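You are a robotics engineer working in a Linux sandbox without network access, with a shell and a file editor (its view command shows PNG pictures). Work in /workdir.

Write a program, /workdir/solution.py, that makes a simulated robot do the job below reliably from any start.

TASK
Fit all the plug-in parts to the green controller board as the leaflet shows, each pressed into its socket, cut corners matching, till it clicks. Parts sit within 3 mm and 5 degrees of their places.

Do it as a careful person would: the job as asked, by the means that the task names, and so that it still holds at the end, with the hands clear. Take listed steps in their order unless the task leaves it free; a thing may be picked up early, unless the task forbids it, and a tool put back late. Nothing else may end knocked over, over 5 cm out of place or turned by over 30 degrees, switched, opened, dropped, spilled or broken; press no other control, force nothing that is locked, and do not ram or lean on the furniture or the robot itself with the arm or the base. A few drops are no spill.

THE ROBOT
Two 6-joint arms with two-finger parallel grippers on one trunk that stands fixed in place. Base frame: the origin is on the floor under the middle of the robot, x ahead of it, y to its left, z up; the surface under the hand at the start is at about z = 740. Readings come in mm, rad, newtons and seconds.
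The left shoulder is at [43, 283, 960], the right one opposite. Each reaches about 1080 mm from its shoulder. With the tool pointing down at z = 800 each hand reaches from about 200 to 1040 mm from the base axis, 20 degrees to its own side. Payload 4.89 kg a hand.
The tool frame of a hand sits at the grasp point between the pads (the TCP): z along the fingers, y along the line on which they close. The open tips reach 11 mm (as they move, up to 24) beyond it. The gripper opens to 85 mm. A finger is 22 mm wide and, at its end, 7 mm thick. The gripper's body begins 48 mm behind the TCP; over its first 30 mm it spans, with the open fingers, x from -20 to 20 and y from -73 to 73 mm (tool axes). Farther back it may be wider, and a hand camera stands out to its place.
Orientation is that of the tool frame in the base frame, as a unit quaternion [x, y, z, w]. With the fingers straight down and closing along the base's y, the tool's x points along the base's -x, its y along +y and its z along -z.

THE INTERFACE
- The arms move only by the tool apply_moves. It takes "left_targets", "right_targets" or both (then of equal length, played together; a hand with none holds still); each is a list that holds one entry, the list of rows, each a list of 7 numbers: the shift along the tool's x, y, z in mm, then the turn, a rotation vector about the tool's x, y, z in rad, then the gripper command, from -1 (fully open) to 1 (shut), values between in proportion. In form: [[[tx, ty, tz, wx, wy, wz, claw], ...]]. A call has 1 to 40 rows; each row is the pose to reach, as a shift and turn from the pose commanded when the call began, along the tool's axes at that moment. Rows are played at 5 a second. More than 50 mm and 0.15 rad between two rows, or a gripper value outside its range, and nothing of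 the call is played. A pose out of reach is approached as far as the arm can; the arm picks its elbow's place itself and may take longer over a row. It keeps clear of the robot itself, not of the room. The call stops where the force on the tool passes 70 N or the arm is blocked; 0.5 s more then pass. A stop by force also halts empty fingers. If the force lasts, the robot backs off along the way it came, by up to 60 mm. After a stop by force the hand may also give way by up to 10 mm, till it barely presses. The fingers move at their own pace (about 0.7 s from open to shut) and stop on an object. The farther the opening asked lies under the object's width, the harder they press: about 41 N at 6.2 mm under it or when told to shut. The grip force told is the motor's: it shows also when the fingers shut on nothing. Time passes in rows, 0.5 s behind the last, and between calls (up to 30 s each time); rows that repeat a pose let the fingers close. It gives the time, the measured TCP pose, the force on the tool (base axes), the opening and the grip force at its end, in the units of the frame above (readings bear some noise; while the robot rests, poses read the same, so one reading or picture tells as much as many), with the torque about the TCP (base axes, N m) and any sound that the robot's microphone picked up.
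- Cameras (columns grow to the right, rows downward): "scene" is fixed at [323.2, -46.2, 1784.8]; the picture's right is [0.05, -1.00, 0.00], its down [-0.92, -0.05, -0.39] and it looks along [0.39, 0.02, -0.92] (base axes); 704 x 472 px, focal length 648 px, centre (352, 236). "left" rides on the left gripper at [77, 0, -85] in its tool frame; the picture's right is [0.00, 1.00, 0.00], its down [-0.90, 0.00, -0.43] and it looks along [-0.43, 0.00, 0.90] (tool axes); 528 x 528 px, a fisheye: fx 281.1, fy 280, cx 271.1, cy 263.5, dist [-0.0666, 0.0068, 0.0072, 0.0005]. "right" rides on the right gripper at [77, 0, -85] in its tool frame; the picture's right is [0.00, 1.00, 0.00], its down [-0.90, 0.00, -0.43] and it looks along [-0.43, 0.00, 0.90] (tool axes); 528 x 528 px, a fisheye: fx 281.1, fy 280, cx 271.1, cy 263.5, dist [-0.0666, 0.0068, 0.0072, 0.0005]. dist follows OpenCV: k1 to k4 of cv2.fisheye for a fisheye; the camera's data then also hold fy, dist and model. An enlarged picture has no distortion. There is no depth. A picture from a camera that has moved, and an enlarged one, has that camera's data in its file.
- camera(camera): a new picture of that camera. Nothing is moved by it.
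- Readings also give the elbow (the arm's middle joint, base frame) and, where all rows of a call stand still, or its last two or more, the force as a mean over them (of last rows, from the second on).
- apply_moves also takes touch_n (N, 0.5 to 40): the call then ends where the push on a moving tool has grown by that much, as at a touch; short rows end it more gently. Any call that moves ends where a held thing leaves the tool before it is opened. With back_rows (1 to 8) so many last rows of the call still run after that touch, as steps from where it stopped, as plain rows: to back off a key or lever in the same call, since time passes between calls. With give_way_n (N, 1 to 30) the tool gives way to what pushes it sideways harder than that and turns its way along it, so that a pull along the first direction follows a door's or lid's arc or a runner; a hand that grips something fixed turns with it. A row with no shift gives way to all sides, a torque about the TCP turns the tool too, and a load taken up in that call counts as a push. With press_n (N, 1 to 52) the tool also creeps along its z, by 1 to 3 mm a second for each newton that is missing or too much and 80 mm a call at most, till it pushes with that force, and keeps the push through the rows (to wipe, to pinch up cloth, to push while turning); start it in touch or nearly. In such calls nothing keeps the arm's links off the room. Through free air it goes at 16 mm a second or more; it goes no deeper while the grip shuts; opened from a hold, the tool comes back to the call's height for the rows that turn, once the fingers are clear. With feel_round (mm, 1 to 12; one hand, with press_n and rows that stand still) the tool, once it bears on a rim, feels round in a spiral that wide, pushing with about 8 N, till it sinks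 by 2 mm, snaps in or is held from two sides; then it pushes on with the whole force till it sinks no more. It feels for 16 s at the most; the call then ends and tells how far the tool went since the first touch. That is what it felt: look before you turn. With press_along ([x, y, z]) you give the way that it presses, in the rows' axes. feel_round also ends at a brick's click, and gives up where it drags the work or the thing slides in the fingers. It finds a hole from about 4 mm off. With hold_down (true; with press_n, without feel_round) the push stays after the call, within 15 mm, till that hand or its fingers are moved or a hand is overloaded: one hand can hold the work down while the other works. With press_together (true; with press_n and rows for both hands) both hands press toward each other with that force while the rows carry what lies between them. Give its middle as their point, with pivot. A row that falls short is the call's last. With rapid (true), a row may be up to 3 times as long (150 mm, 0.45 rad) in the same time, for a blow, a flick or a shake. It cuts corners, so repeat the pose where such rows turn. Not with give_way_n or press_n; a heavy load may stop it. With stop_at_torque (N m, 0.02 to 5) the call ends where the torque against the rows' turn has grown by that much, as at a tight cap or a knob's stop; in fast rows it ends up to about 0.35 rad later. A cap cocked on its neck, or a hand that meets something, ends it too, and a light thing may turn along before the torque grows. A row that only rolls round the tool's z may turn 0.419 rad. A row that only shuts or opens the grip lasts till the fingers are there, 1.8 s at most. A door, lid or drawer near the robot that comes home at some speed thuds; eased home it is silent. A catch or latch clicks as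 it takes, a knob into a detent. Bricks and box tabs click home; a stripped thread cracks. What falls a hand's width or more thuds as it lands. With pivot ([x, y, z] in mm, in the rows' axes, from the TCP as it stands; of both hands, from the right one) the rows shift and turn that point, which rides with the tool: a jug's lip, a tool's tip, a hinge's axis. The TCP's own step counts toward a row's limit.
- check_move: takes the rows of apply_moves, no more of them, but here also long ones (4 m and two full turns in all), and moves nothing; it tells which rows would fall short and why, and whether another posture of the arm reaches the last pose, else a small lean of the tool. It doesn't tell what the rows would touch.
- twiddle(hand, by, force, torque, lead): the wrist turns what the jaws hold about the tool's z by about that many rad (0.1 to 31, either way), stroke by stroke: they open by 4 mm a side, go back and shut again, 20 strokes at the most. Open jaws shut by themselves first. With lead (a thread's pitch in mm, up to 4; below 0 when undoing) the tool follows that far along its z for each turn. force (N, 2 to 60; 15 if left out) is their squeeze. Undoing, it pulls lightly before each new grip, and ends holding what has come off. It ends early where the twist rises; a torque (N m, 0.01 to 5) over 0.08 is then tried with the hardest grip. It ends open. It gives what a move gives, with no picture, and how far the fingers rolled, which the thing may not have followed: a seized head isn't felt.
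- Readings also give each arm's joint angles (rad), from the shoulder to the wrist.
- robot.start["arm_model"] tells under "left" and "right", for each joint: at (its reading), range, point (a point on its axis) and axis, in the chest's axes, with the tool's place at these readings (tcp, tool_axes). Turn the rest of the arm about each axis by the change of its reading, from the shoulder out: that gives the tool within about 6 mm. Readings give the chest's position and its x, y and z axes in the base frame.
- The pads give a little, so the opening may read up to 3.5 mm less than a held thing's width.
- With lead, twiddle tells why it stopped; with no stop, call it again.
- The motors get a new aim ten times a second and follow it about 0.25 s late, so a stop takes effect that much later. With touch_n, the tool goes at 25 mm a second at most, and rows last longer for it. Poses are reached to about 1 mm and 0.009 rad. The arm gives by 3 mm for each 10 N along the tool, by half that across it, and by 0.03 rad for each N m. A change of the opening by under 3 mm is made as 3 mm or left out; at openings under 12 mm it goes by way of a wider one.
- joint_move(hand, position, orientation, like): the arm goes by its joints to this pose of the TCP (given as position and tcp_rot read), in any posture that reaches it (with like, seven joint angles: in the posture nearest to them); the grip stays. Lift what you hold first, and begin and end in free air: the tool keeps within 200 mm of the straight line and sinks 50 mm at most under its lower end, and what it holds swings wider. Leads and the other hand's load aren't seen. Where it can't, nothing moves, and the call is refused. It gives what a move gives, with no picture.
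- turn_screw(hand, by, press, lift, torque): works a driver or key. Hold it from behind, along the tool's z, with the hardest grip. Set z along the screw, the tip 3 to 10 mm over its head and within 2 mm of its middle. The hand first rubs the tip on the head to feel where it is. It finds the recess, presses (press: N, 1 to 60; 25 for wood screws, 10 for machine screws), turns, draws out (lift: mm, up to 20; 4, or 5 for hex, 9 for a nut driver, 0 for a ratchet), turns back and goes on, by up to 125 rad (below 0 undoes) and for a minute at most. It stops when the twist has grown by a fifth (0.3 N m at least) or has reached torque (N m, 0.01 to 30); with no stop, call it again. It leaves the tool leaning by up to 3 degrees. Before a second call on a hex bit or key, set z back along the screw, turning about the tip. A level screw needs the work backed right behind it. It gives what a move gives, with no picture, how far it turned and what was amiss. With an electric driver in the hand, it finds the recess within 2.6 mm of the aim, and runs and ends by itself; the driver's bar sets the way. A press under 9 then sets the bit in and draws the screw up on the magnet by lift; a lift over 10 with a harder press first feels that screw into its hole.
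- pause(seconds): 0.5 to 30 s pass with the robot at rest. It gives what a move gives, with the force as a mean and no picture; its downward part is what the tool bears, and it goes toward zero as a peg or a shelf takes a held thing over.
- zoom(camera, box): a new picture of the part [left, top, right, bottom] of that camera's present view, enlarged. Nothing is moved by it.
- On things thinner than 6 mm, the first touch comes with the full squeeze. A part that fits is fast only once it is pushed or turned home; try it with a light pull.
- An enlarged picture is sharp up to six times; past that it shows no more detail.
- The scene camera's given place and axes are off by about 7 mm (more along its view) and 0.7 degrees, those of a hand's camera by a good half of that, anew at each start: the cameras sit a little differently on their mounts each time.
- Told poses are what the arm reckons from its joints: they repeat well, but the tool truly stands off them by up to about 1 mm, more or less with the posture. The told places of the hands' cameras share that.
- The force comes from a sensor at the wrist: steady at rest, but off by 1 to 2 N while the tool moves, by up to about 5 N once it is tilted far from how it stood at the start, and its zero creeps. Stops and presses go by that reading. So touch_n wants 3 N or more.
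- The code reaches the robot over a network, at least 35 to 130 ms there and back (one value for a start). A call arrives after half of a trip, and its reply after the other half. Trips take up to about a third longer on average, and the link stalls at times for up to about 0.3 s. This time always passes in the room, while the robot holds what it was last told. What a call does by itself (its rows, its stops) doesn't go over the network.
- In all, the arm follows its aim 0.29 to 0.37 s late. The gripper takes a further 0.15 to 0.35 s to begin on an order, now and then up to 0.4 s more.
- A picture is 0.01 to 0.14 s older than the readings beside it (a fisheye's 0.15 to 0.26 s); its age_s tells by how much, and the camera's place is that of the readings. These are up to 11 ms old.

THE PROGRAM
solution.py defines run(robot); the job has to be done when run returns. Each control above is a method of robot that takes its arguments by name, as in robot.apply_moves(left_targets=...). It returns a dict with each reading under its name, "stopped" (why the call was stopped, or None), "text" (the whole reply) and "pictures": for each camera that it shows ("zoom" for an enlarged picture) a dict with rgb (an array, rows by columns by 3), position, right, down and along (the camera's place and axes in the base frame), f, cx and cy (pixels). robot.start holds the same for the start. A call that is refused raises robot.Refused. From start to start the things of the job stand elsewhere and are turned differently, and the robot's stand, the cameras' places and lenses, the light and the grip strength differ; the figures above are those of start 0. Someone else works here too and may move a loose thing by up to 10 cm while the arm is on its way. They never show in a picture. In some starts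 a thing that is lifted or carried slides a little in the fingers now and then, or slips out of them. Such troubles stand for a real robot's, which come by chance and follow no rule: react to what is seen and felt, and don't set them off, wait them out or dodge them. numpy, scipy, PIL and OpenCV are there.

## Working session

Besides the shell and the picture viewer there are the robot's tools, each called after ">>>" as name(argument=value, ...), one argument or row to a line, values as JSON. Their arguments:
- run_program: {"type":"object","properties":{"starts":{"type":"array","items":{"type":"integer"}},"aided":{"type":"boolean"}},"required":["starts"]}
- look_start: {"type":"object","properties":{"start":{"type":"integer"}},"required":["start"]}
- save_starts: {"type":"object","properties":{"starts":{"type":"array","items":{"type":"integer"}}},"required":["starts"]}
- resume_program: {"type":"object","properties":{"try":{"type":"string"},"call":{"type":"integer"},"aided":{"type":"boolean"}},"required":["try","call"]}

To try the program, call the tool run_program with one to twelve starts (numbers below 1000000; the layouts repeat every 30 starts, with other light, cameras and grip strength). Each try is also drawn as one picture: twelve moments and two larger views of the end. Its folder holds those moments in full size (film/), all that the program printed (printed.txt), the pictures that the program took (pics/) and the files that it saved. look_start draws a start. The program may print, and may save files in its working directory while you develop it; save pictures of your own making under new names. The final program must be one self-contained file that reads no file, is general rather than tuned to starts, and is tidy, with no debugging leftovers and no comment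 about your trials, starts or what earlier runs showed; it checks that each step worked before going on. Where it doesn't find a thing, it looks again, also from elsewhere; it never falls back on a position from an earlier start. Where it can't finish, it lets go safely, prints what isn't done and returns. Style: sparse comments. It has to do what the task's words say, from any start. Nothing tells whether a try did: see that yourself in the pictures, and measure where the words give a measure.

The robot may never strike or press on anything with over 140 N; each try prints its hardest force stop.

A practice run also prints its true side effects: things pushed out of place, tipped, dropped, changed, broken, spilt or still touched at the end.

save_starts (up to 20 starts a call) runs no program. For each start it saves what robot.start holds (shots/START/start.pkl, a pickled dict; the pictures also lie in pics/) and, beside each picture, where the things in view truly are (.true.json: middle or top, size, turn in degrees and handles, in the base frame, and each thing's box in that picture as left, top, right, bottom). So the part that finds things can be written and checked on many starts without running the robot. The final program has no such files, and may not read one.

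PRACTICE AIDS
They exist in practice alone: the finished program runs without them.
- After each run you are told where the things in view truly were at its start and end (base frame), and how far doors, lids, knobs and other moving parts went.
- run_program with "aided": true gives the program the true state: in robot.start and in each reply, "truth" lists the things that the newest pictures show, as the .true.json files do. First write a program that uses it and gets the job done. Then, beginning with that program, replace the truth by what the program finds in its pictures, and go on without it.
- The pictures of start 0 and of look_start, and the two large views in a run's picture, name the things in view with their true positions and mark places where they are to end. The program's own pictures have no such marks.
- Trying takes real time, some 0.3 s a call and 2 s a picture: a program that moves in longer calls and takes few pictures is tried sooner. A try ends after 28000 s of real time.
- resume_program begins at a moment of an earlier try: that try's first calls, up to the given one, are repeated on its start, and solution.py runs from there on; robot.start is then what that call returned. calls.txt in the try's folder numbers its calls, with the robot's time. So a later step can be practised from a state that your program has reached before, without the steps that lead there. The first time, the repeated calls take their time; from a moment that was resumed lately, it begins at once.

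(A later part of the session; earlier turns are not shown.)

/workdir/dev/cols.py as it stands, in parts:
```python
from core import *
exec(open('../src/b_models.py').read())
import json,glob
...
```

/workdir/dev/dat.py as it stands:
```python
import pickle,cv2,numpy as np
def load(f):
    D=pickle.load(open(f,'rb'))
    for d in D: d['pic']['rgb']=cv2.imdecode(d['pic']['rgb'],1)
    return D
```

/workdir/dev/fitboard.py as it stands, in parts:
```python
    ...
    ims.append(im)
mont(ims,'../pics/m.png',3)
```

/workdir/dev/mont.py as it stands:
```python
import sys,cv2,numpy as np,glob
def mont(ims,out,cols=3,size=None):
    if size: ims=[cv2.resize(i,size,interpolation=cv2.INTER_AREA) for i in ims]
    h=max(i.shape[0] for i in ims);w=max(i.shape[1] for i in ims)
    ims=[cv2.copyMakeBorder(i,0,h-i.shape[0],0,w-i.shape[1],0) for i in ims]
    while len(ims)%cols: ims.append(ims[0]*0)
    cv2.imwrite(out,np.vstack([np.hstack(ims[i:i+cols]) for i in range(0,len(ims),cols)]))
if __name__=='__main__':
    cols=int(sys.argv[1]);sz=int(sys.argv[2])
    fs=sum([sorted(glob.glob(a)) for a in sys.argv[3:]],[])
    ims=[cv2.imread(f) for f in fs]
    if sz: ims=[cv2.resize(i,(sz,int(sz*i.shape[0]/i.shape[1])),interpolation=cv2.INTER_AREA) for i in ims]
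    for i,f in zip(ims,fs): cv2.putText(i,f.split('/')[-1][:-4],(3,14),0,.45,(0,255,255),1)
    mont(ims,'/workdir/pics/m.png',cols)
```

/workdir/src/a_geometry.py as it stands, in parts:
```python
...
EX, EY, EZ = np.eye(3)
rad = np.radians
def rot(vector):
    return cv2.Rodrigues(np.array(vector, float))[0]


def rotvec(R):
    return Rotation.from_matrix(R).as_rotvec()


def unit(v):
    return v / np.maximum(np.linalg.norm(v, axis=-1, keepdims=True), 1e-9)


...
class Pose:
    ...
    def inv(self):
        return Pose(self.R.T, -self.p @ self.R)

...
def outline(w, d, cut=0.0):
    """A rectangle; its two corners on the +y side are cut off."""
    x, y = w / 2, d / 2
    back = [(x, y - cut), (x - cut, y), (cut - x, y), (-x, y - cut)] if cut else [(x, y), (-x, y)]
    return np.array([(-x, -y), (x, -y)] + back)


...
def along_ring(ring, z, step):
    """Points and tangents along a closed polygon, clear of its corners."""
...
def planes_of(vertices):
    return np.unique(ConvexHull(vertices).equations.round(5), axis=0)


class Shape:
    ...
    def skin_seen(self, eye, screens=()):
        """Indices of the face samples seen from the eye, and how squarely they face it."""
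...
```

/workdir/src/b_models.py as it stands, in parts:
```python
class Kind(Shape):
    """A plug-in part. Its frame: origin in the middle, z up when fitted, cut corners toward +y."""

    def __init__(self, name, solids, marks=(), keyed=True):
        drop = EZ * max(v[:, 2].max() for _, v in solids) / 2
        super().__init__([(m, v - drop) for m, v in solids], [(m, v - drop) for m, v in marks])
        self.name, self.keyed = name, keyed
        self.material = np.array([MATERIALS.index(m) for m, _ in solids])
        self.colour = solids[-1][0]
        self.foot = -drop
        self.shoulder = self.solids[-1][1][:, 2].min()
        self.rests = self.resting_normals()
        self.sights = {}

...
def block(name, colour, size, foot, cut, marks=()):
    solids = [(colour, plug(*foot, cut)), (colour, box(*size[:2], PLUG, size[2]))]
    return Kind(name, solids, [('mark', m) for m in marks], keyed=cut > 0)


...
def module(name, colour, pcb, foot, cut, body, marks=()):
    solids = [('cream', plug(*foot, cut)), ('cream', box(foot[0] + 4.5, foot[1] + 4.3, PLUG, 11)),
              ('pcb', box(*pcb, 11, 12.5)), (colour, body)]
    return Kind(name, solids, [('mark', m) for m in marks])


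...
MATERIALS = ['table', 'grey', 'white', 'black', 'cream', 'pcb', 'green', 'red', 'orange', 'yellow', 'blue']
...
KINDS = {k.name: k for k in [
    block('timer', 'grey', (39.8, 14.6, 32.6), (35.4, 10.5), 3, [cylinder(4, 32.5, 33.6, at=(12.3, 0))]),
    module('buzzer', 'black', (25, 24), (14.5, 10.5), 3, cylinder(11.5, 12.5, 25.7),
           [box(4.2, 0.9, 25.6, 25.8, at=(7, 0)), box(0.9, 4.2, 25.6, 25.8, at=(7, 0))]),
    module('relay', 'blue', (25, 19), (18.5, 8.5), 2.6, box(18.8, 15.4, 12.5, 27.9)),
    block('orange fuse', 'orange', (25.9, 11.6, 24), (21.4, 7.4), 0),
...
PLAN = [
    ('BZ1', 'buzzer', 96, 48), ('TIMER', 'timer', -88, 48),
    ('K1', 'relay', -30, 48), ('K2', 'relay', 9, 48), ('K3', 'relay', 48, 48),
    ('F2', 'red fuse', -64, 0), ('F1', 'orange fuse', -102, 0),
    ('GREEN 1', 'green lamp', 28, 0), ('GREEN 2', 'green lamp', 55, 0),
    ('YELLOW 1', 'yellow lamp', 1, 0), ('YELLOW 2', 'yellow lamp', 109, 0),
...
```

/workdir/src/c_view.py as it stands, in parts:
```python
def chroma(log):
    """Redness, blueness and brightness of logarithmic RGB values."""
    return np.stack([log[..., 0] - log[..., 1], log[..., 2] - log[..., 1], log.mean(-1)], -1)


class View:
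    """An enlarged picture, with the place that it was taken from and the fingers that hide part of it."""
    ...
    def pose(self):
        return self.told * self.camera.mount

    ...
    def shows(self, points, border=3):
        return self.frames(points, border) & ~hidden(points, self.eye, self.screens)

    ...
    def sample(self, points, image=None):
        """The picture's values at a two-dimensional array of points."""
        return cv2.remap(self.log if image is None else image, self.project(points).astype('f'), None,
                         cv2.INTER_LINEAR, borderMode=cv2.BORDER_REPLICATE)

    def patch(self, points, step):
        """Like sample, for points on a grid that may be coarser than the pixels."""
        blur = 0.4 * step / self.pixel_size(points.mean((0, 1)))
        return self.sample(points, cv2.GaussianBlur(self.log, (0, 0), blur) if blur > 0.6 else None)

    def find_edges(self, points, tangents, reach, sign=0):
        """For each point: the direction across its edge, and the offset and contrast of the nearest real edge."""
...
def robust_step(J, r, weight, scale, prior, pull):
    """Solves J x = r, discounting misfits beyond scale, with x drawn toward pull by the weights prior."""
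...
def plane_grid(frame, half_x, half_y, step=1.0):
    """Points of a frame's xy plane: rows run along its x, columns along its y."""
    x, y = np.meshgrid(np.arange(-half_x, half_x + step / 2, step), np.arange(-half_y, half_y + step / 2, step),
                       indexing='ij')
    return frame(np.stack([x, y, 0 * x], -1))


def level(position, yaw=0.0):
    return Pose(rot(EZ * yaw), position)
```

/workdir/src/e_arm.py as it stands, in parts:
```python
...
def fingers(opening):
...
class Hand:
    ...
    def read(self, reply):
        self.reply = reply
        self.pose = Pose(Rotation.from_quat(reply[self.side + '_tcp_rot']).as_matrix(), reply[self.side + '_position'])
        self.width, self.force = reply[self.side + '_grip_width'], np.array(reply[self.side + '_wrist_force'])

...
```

View /workdir/pics/m.png

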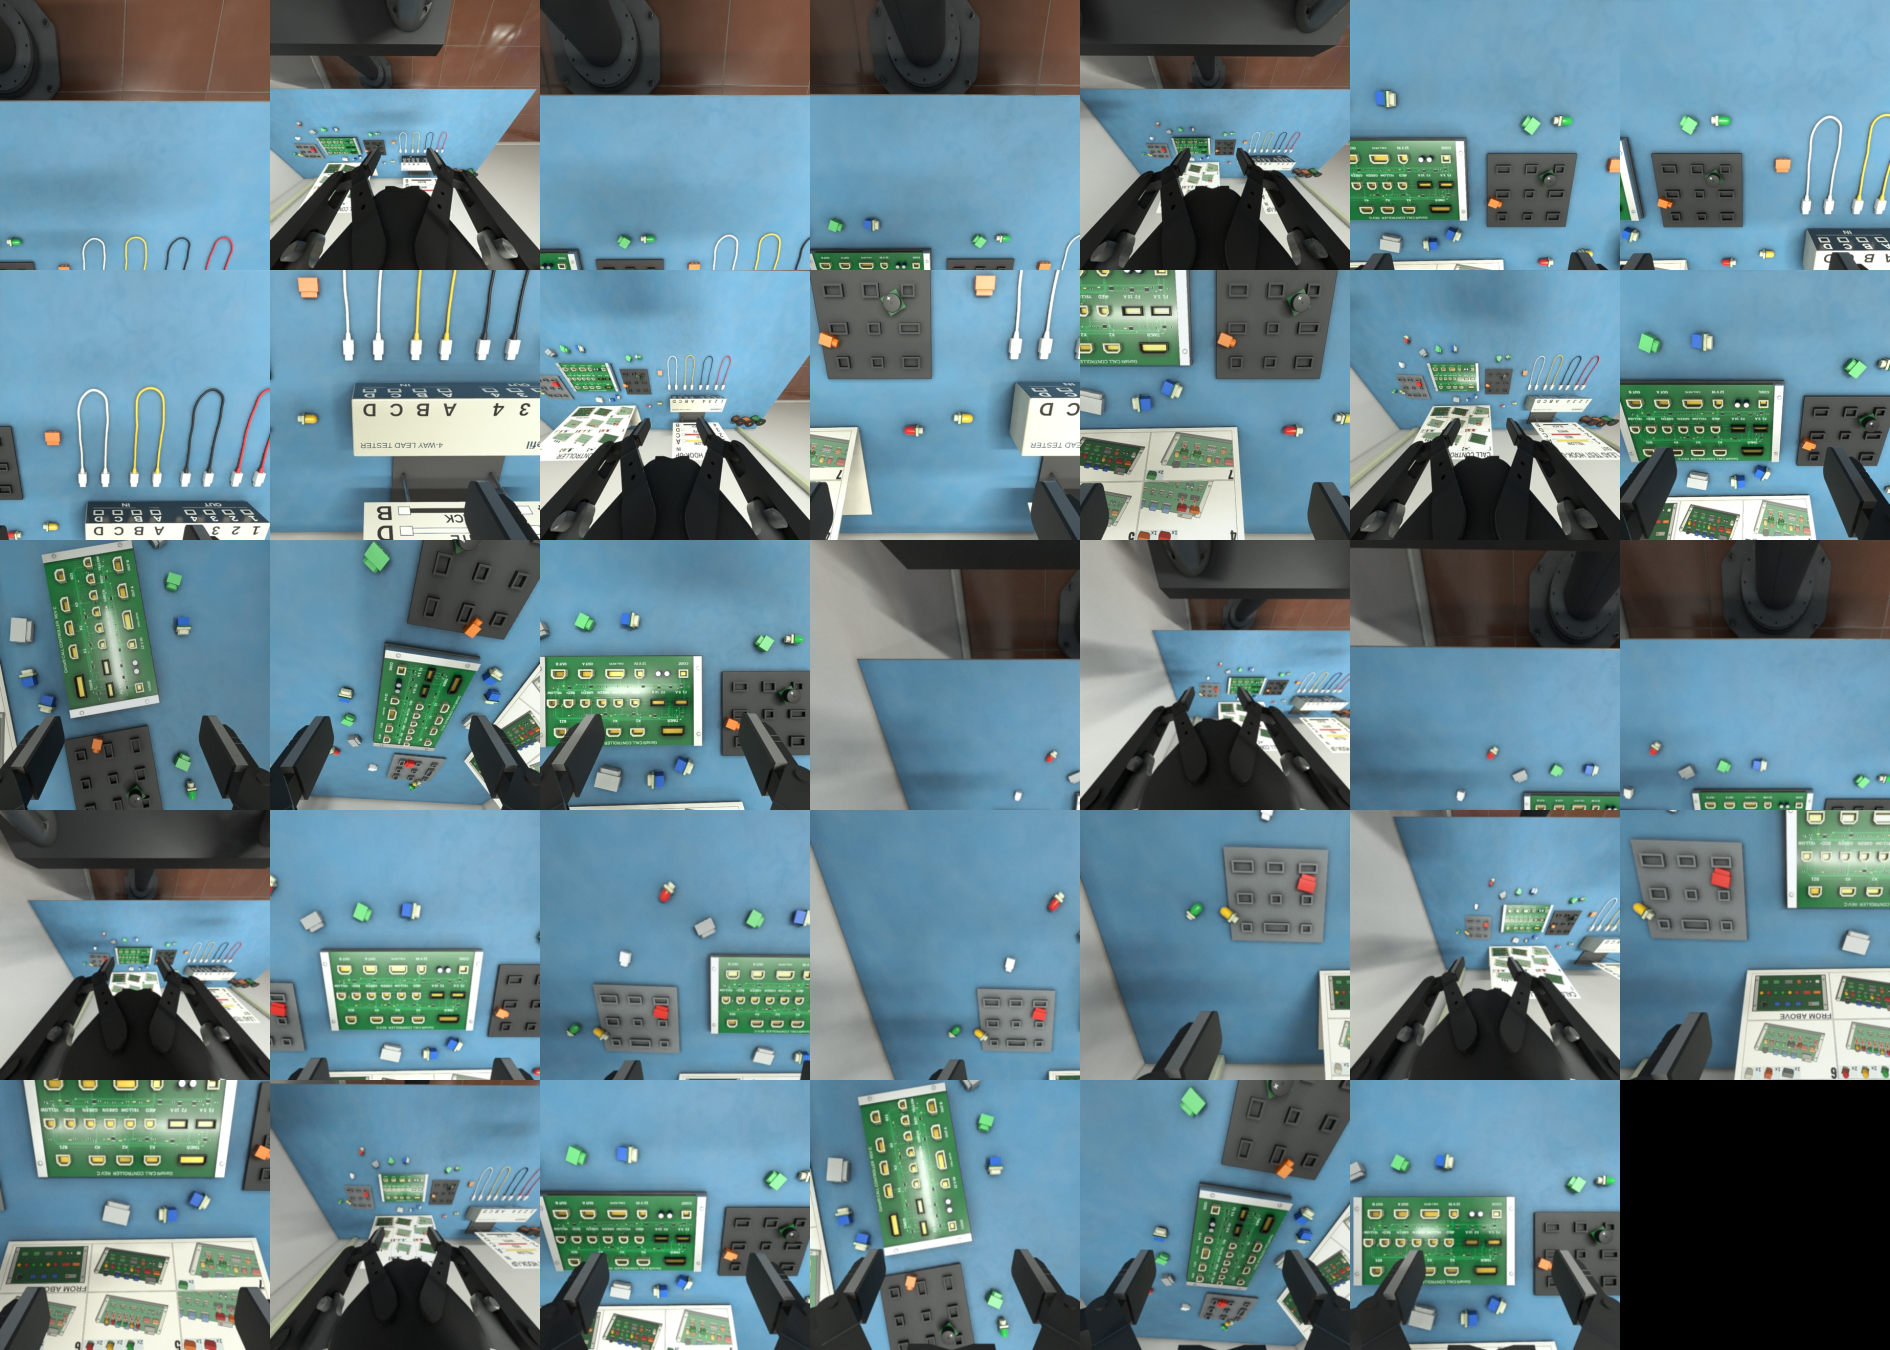

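```bash
cd /workdir; python3 - <<'E'
import re
s=open('src/b_models.py').read()
s=s.replace("def __init__(self, name, solids, marks=(), keyed=True):","def __init__(self, name, foot, cut, solids, marks):")
s=s.replace("super().__init__([(m, v - drop) for m, v in solids], [(m, v - drop) for m, v in marks])","super().__init__([(m, v - drop) for m, v in solids], [('mark', v - drop) for v in marks])")
s=s.replace("self.name, self.keyed = name, keyed","self.name, self.keyed = name, cut > 0\n        self.rim = outline(foot[0] + 5.2, foot[1] + 5.2, cut and cut + 1.55)")
s=s.replace("return Kind(name, solids, [('mark', m) for m in marks], keyed=cut > 0)","return Kind(name, foot, cut, solids, marks)")
s=s.replace("return Kind(name, solids, [('mark', m) for m in marks])","return Kind(name, foot, cut, solids, marks)")
open('src/b_models.py','w').write(s)
E
cat > src/f_board.py <<'E'


RIM_HEIGHT = 27.5
BLACK_SOCKETS = ('TIMER', 'F1', 'F2')
CREAM_RIMS = [KINDS[name].rim + (x, y) for label, name, x, y in PLAN if label not in BLACK_SOCKETS]


def detail(image):
    return (image - cv2.GaussianBlur(image, (0, 0), 4)).clip(-0.3, 0.3)


def match_board(view, around, reach, turns, step=1.0):
    """Where near a pose the sockets' rims show best in a view: (score, pose)."""
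    grid = plane_grid(around, 136 + reach, 136 + reach, step)
    shown = view.shows(grid.reshape(-1, 3)).reshape(grid.shape[:2])
    image = detail(view.patch(grid, step)[..., 0]) * shown
    best, n = (-np.inf, around), round(136 / step)
    for turn in turns:
        pattern = np.zeros((2 * n + 1, 2 * n + 1), np.uint8)
        for rim in CREAM_RIMS:
            ring = (rim - unit(rim - rim.mean(0)) * 1.4) @ rot(EZ * turn)[:2, :2].T
            cv2.polylines(pattern, [((ring[:, ::-1] / step + n) * 16).astype(int)], True, 255, 1, cv2.LINE_AA, 4)
        pattern = detail(cv2.GaussianBlur(pattern.astype('f') / 255, (0, 0), 0.7))
        _, score, _, (j, i) = cv2.minMaxLoc(cv2.matchTemplate(image, pattern / np.abs(pattern).sum(), cv2.TM_CCORR))
        if score > best[0]:
            best = score, around * level([i * step - reach, j * step - reach, 0], turn)
    return best


def calibrate(camera, views, board, height_slack):
    """Fits the camera's mount and the board's pose to the sockets' rims in several views."""
    points, tangents = map(np.vstack, zip(*(along_ring(rim, 0, 2.5) for rim in CREAM_RIMS)))
    height = board.p[2]
    found = [match_board(view, board, 16, rad([-2, -1, 0, 1, 2]))[1] for view in views]
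    board = Pose(found[0].R, np.mean([f.p for f in found], 0))
    shifts = np.array([f.p - board.p for f in found])
    prior = np.r_[[4.0] * 3, [0.007] * 3, 100, 100, height_slack, 1, [0.4] * shifts.size] ** -2
    for reach in (2.5, 1.8, 1.2, 0.8, 0.8):
        blocks = []
        for k, view in enumerate(views):
            P = board(points) + shifts[k]
            across, offset, contrast = view.find_edges(P, tangents @ board.R.T, reach, sign=-1)
            J = np.zeros((len(P), len(prior)))
            J[:, :3], J[:, 3:6] = -across @ view.pose.R, -np.cross(P - view.eye, across) @ view.pose.R
            J[:, 6:9], J[:, 9], J[:, 10 + 3 * k:13 + 3 * k] = across, np.cross(P - board.p, across)[:, 2], across
            blocks.append(np.c_[J, offset][view.shows(P) & (contrast > 0.1)])
        A = np.vstack(blocks)
        pull = -np.r_[camera.mount.p, rotvec(camera.mount.R), 0, 0, board.p[2] - height, 0, shifts.ravel()]
        x = robust_step(A[:, :-1], A[:, -1], np.full(len(A), 8.0), reach / 5, prior, pull)
        camera.mount = camera.mount * Pose(rot(x[3:6]), x[:3])
        board, shifts = Pose(rot(EZ * x[9]) @ board.R, board.p + x[6:9]), shifts + x[10:].reshape(-1, 3)
    fitting = np.sum(np.abs(A[:, -1]) < 0.3) / (len(views) * len(points))
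    return board, fitting > 0.4 and np.abs(shifts).max() < 2
E
cat > dev/lib.py <<'E'
import glob,pickle,sys,time
sys.path.insert(0,'/workdir/dev')
for f in sorted(glob.glob('/workdir/src/*.py')): exec(compile(open(f).read(),f,'exec'))
from mont import mont
from dat import load
np.set_printoptions(precision=2,suppress=True,linewidth=170)
class Fake:
    def __init__(s,start): s.start=start
def views_of(D,H):
    for d in D:
        d['v']=View(d['pic'],H[d['side']].camera,[planes_of(Pose(d['R'],d['p'])(s)) for s in fingers(d.get('w',85))])
def dataset(f):
    D=load(f);st=D[0].get('start') or pickle.load(open('/workdir/shots/%s/start.pkl'%f.split('start')[-1].split('/')[0],'rb'))
    H={s:Hand(Fake(st),s) for s in('left','right')};views_of(D,H);return D,H
def tpose(t): return Pose(rot([0,0,rad(t['yaw'])])@rot([rad(t['tilt']),0,0]),t['centre'])
def tkind(t):
    return [k for k in KINDS if all(w in t['name'] for w in k.split())][0]
E
cd dev; python3 - <<'E'
from lib import *
for f in ('011_start3','008_start0','008_start6','008_start7'):
    D,H=dataset(f'../runs/{f}/data.pkl')
    for s,h in H.items():
        V=[d['v'] for d in D if d['tag']=='board' and d['side']==s]
        t=time.time();sc,b=match_board(V[0],level([620,0,767.5]),200,rad(np.arange(0,360,3)),2.0);t1=time.time()
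        b2,ok=calibrate(h.camera,V,b,10)
        print(f,s,round(sc,3),b.p,round(t1-t,1),b2.p,np.degrees(rotvec(b2.R)[2]).round(2),ok,h.camera.mount.p,rotvec(h.camera.mount.R)*1e3,round(time.time()-t1,1))
        b2,ok=calibrate(h.camera,V,Pose(b2.R,[*b2.p[:2],767.5]),.3);print('      ',b2.p,ok,h.camera.mount.p,rotvec(h.camera.mount.R)*1e3)
E
```

```text
011_start3 left 0.166 [666.  -94.  767.5] 0.4 [660.85 -88.44 766.77] -90.07 True [ 3.01 -1.25  3.69] [6.66 4.81 2.96] 0.5
       [660.88 -88.29 767.44] True [ 3.11 -1.11  3.05] [6.51 4.76 2.85]
011_start3 right 0.151 [666.  -88.  767.5] 0.3 [662.18 -89.44 766.97] -90.22 False [-1.54 -0.06 -3.32] [11.23 -0.01  1.06] 0.6
       [662.19 -89.35 767.45] False [-1.47  0.04 -3.8 ] [11.14 -0.02  1.21]
008_start0 left 0.165 [664.    8.  767.5] 0.3 [662.35   9.2  766.98] -90.04 True [ 1.56 -3.53 -2.34] [-5.33 -0.54  0.31] 0.6
       [662.37   9.32 767.45] True [ 1.63 -3.38 -2.79] [-5.33 -0.54  0.32]
008_start0 right 0.178 [656.   12.  767.5] 0.3 [662.63  10.5  768.21] -89.71 True [-0.38  4.17  2.55] [-6.29 -1.36 -0.11] 0.5
       [662.6   10.34 767.57] True [-0.47  3.97  3.16] [-6.29 -1.38 -0.12]
008_start6 left 0.119 [562.   12.  767.5] 0.3 [562.39  10.55 767.34] -90.37 True [-1.05 -0.73 -5.61] [-2.73 -0.03  1.31] 0.5
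       [562.39  10.59 767.48] True [-1.04 -0.68 -5.76] [-2.72 -0.01  1.29]
008_start6 right 0.111 [562.   12.  767.5] 0.3 [561.2    9.86 767.66] -90.22 True [-1.71 -2.15 -8.9 ] [-4.44  0.23 -0.85] 0.5
       [561.2    9.83 767.52] True [-1.73 -2.2  -8.77] [-4.44  0.22 -0.84]
008_start7 left 0.144 [610.   12.  767.5] 0.3 [611.16  10.59 768.  ] -89.82 True [ 1.33  3.01 -3.45] [ 3.78 -3.31 -2.08] 0.5
       [611.14  10.47 767.55] True [ 1.27  2.86 -3.03] [ 3.76 -3.34 -2.  ]
008_start7 right 0.169 [612.   10.  767.5] 0.3 [612.63  10.96 768.74] -89.81 True [-0.85  1.4   4.86] [ 3.2   2.12 -0.3 ] 0.5
       [612.59  10.69 767.61] True [-0.96  1.09  5.95] [ 3.26  1.97 -0.11]
```

```bash
cd /workdir; python3 - <<'E'
s=open('src/f_board.py').read()
s=s.replace("blocks.append(np.c_[J, offset][view.shows(P) & (contrast > 0.1)])","blocks.append(np.c_[J, np.where(contrast > 0.1, offset, 9)][view.shows(P)])")
s=s.replace("""    fitting = np.sum(np.abs(A[:, -1]) < 0.3) / (len(views) * len(points))
    return board, fitting > 0.4 and np.abs(shifts).max() < 2""","""    return board, np.mean(np.abs(A[:, -1]) < 0.4) > 0.5 and np.abs(shifts).max() < 2.5""")
s=s.replace("""        x = robust_step(A[:, :-1], A[:, -1], np.full(len(A), 8.0), reach / 5, prior, pull)""","""        x = robust_step(A[:, :-1], A[:, -1], 8.0 * (A[:, -1] < 9), reach / 5, prior, pull)""")
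open('src/f_board.py','w').write(s)
E
cd dev; cat >> lib.py <<'E'
def ready(f):
    D,H=dataset(f'/workdir/runs/{f}/data.pkl')
    for s,h in H.items():
        V=[d['v'] for d in D if d['tag']=='board' and d['side']==s]
        sc,b=match_board(V[0],level([620,0,767.5],-np.pi/2),200,[0],2.0)
        h.board,ok=calibrate(h.camera,V,b,.3)
        if not ok: print('cal bad',f,s)
        c=np.vstack([chroma(v.log[::6,::6]).reshape(-1,3) for v in [d['v'] for d in D if d['tag']=='survey' and d['side']==s]])
        k=(c[:,1]-c[:,0]>.3)&(c[:,1]>0);h.camera.cast=np.median(c[k,:2],0)-[-.37,.22]
    T=D[0].get('all') or D[0]['start']['truth']
    return D,H,T
E
python3 - <<'E'
from lib import *
import matplotlib; matplotlib.use('Agg'); import matplotlib.pyplot as plt
E
python3 - <<'E'
from lib import *
S={m:[] for m in MATERIALS}
for f in ('011_start3','008_start0','008_start6','008_start7'):
    D,H,T=ready(f);print(f,[h.camera.cast for h in H.values()])
    for d in D:
        if d['tag'] not in('survey','part'):continue
        v=d['v'];c=chroma(v.log);c[...,:2]-=v.camera.cast
        for t in T:
            if 'yaw' not in t: continue
            k=KINDS[tkind(t)];F=tpose(t)
            if not v.shows(F.p[None],30)[0]:continue
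            i,fa=k.skin_seen(F.inv()(v.eye));i=i[fa>.3];P=F(k.skin[i])
            mask=np.zeros((528,528),np.uint8)
            val=v.sample(P[None],c)[0]
            for m in set(k.material): S[MATERIALS[m]].append(val[k.material[k.skin_owner[i]]==m][::3])
            a=np.arange(40)*.157;R=F.p*[1,1,0]+np.c_[30*np.cos(a),30*np.sin(a),0*a+740];S['table'].append(v.sample(R[None],c)[0])
ims=[]
for m,v in S.items():
    v=np.vstack(v);h=np.histogram2d(v[:,1],v[:,0],bins=(150,150),range=((-2,1),(-1.2,1.8)))[0]
    im=cv2.applyColorMap((255*(h/h.max())**.3).astype('uint8'),cv2.COLORMAP_INFERNO);im=cv2.resize(im,(450,450),interpolation=0)
    for g in np.arange(-2,2,.5):
        cv2.line(im,(int((g+1.2)*150),0),(int((g+1.2)*150),450),(90,90,90) if g else (200,200,200));cv2.line(im,(0,int((g+2)*150)),(450,int((g+2)*150)),(90,90,90) if g else (200,200,200))
    cv2.putText(im,m,(5,20),0,.7,(255,255,255),2);ims.append(im);print(m,np.percentile(v,[15,50,85],axis=0).T.round(2).tolist())
mont(ims,'../pics/m.png',4)
E
```

```text
cal bad 011_start3 right
011_start3 [array([ 0.05, -0.08]), array([ 0.04, -0.07])]
008_start0 [array([0.07, 0.  ]), array([ 0.08, -0.01])]
008_start6 [array([ 0.06, -0.02]), array([ 0.05, -0.03])]
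008_start7 [array([ 0.06, -0.06]), array([ 0.07, -0.05])]
table [[-0.39, -0.36, -0.08], [0.05, 0.22, 0.23], [4.61, 4.88, 5.11]]
grey [[-0.12, -0.07, -0.06], [0.02, 0.04, 0.08], [4.84, 5.2, 5.38]]
white [[-0.08, -0.05, -0.04], [-0.01, 0.01, 0.06], [4.99, 5.5, 5.61]]
black [[-0.3, -0.07, -0.06], [0.01, 0.03, 0.1], [3.85, 4.29, 4.69]]
cream [[-0.16, -0.08, -0.06], [-0.1, -0.07, 0.01], [4.76, 5.16, 5.45]]
pcb [[-0.62, -0.36, -0.11], [-0.35, -0.12, 0.09], [4.12, 4.53, 4.95]]
green [[-1.1, -0.91, -0.65], [-0.64, -0.53, -0.28], [4.35, 4.6, 4.92]]
red [[0.4, 0.83, 1.03], [-0.04, -0.0, 0.15], [4.46, 4.73, 4.97]]
orange [[0.2, 0.41, 0.51], [-0.61, -0.41, -0.16], [4.42, 4.87, 5.16]]
yellow [[-0.03, 0.12, 0.16], [-1.19, -0.89, -0.34], [4.63, 4.91, 5.16]]
blue [[-0.57, -0.5, -0.31], [0.4, 0.56, 0.63], [4.36, 4.72, 5.05]]Traceback (most recent call last):
  File "<stdin>", line 2, in <module>
ModuleNotFoundError: No module named 'matplotlib'
```

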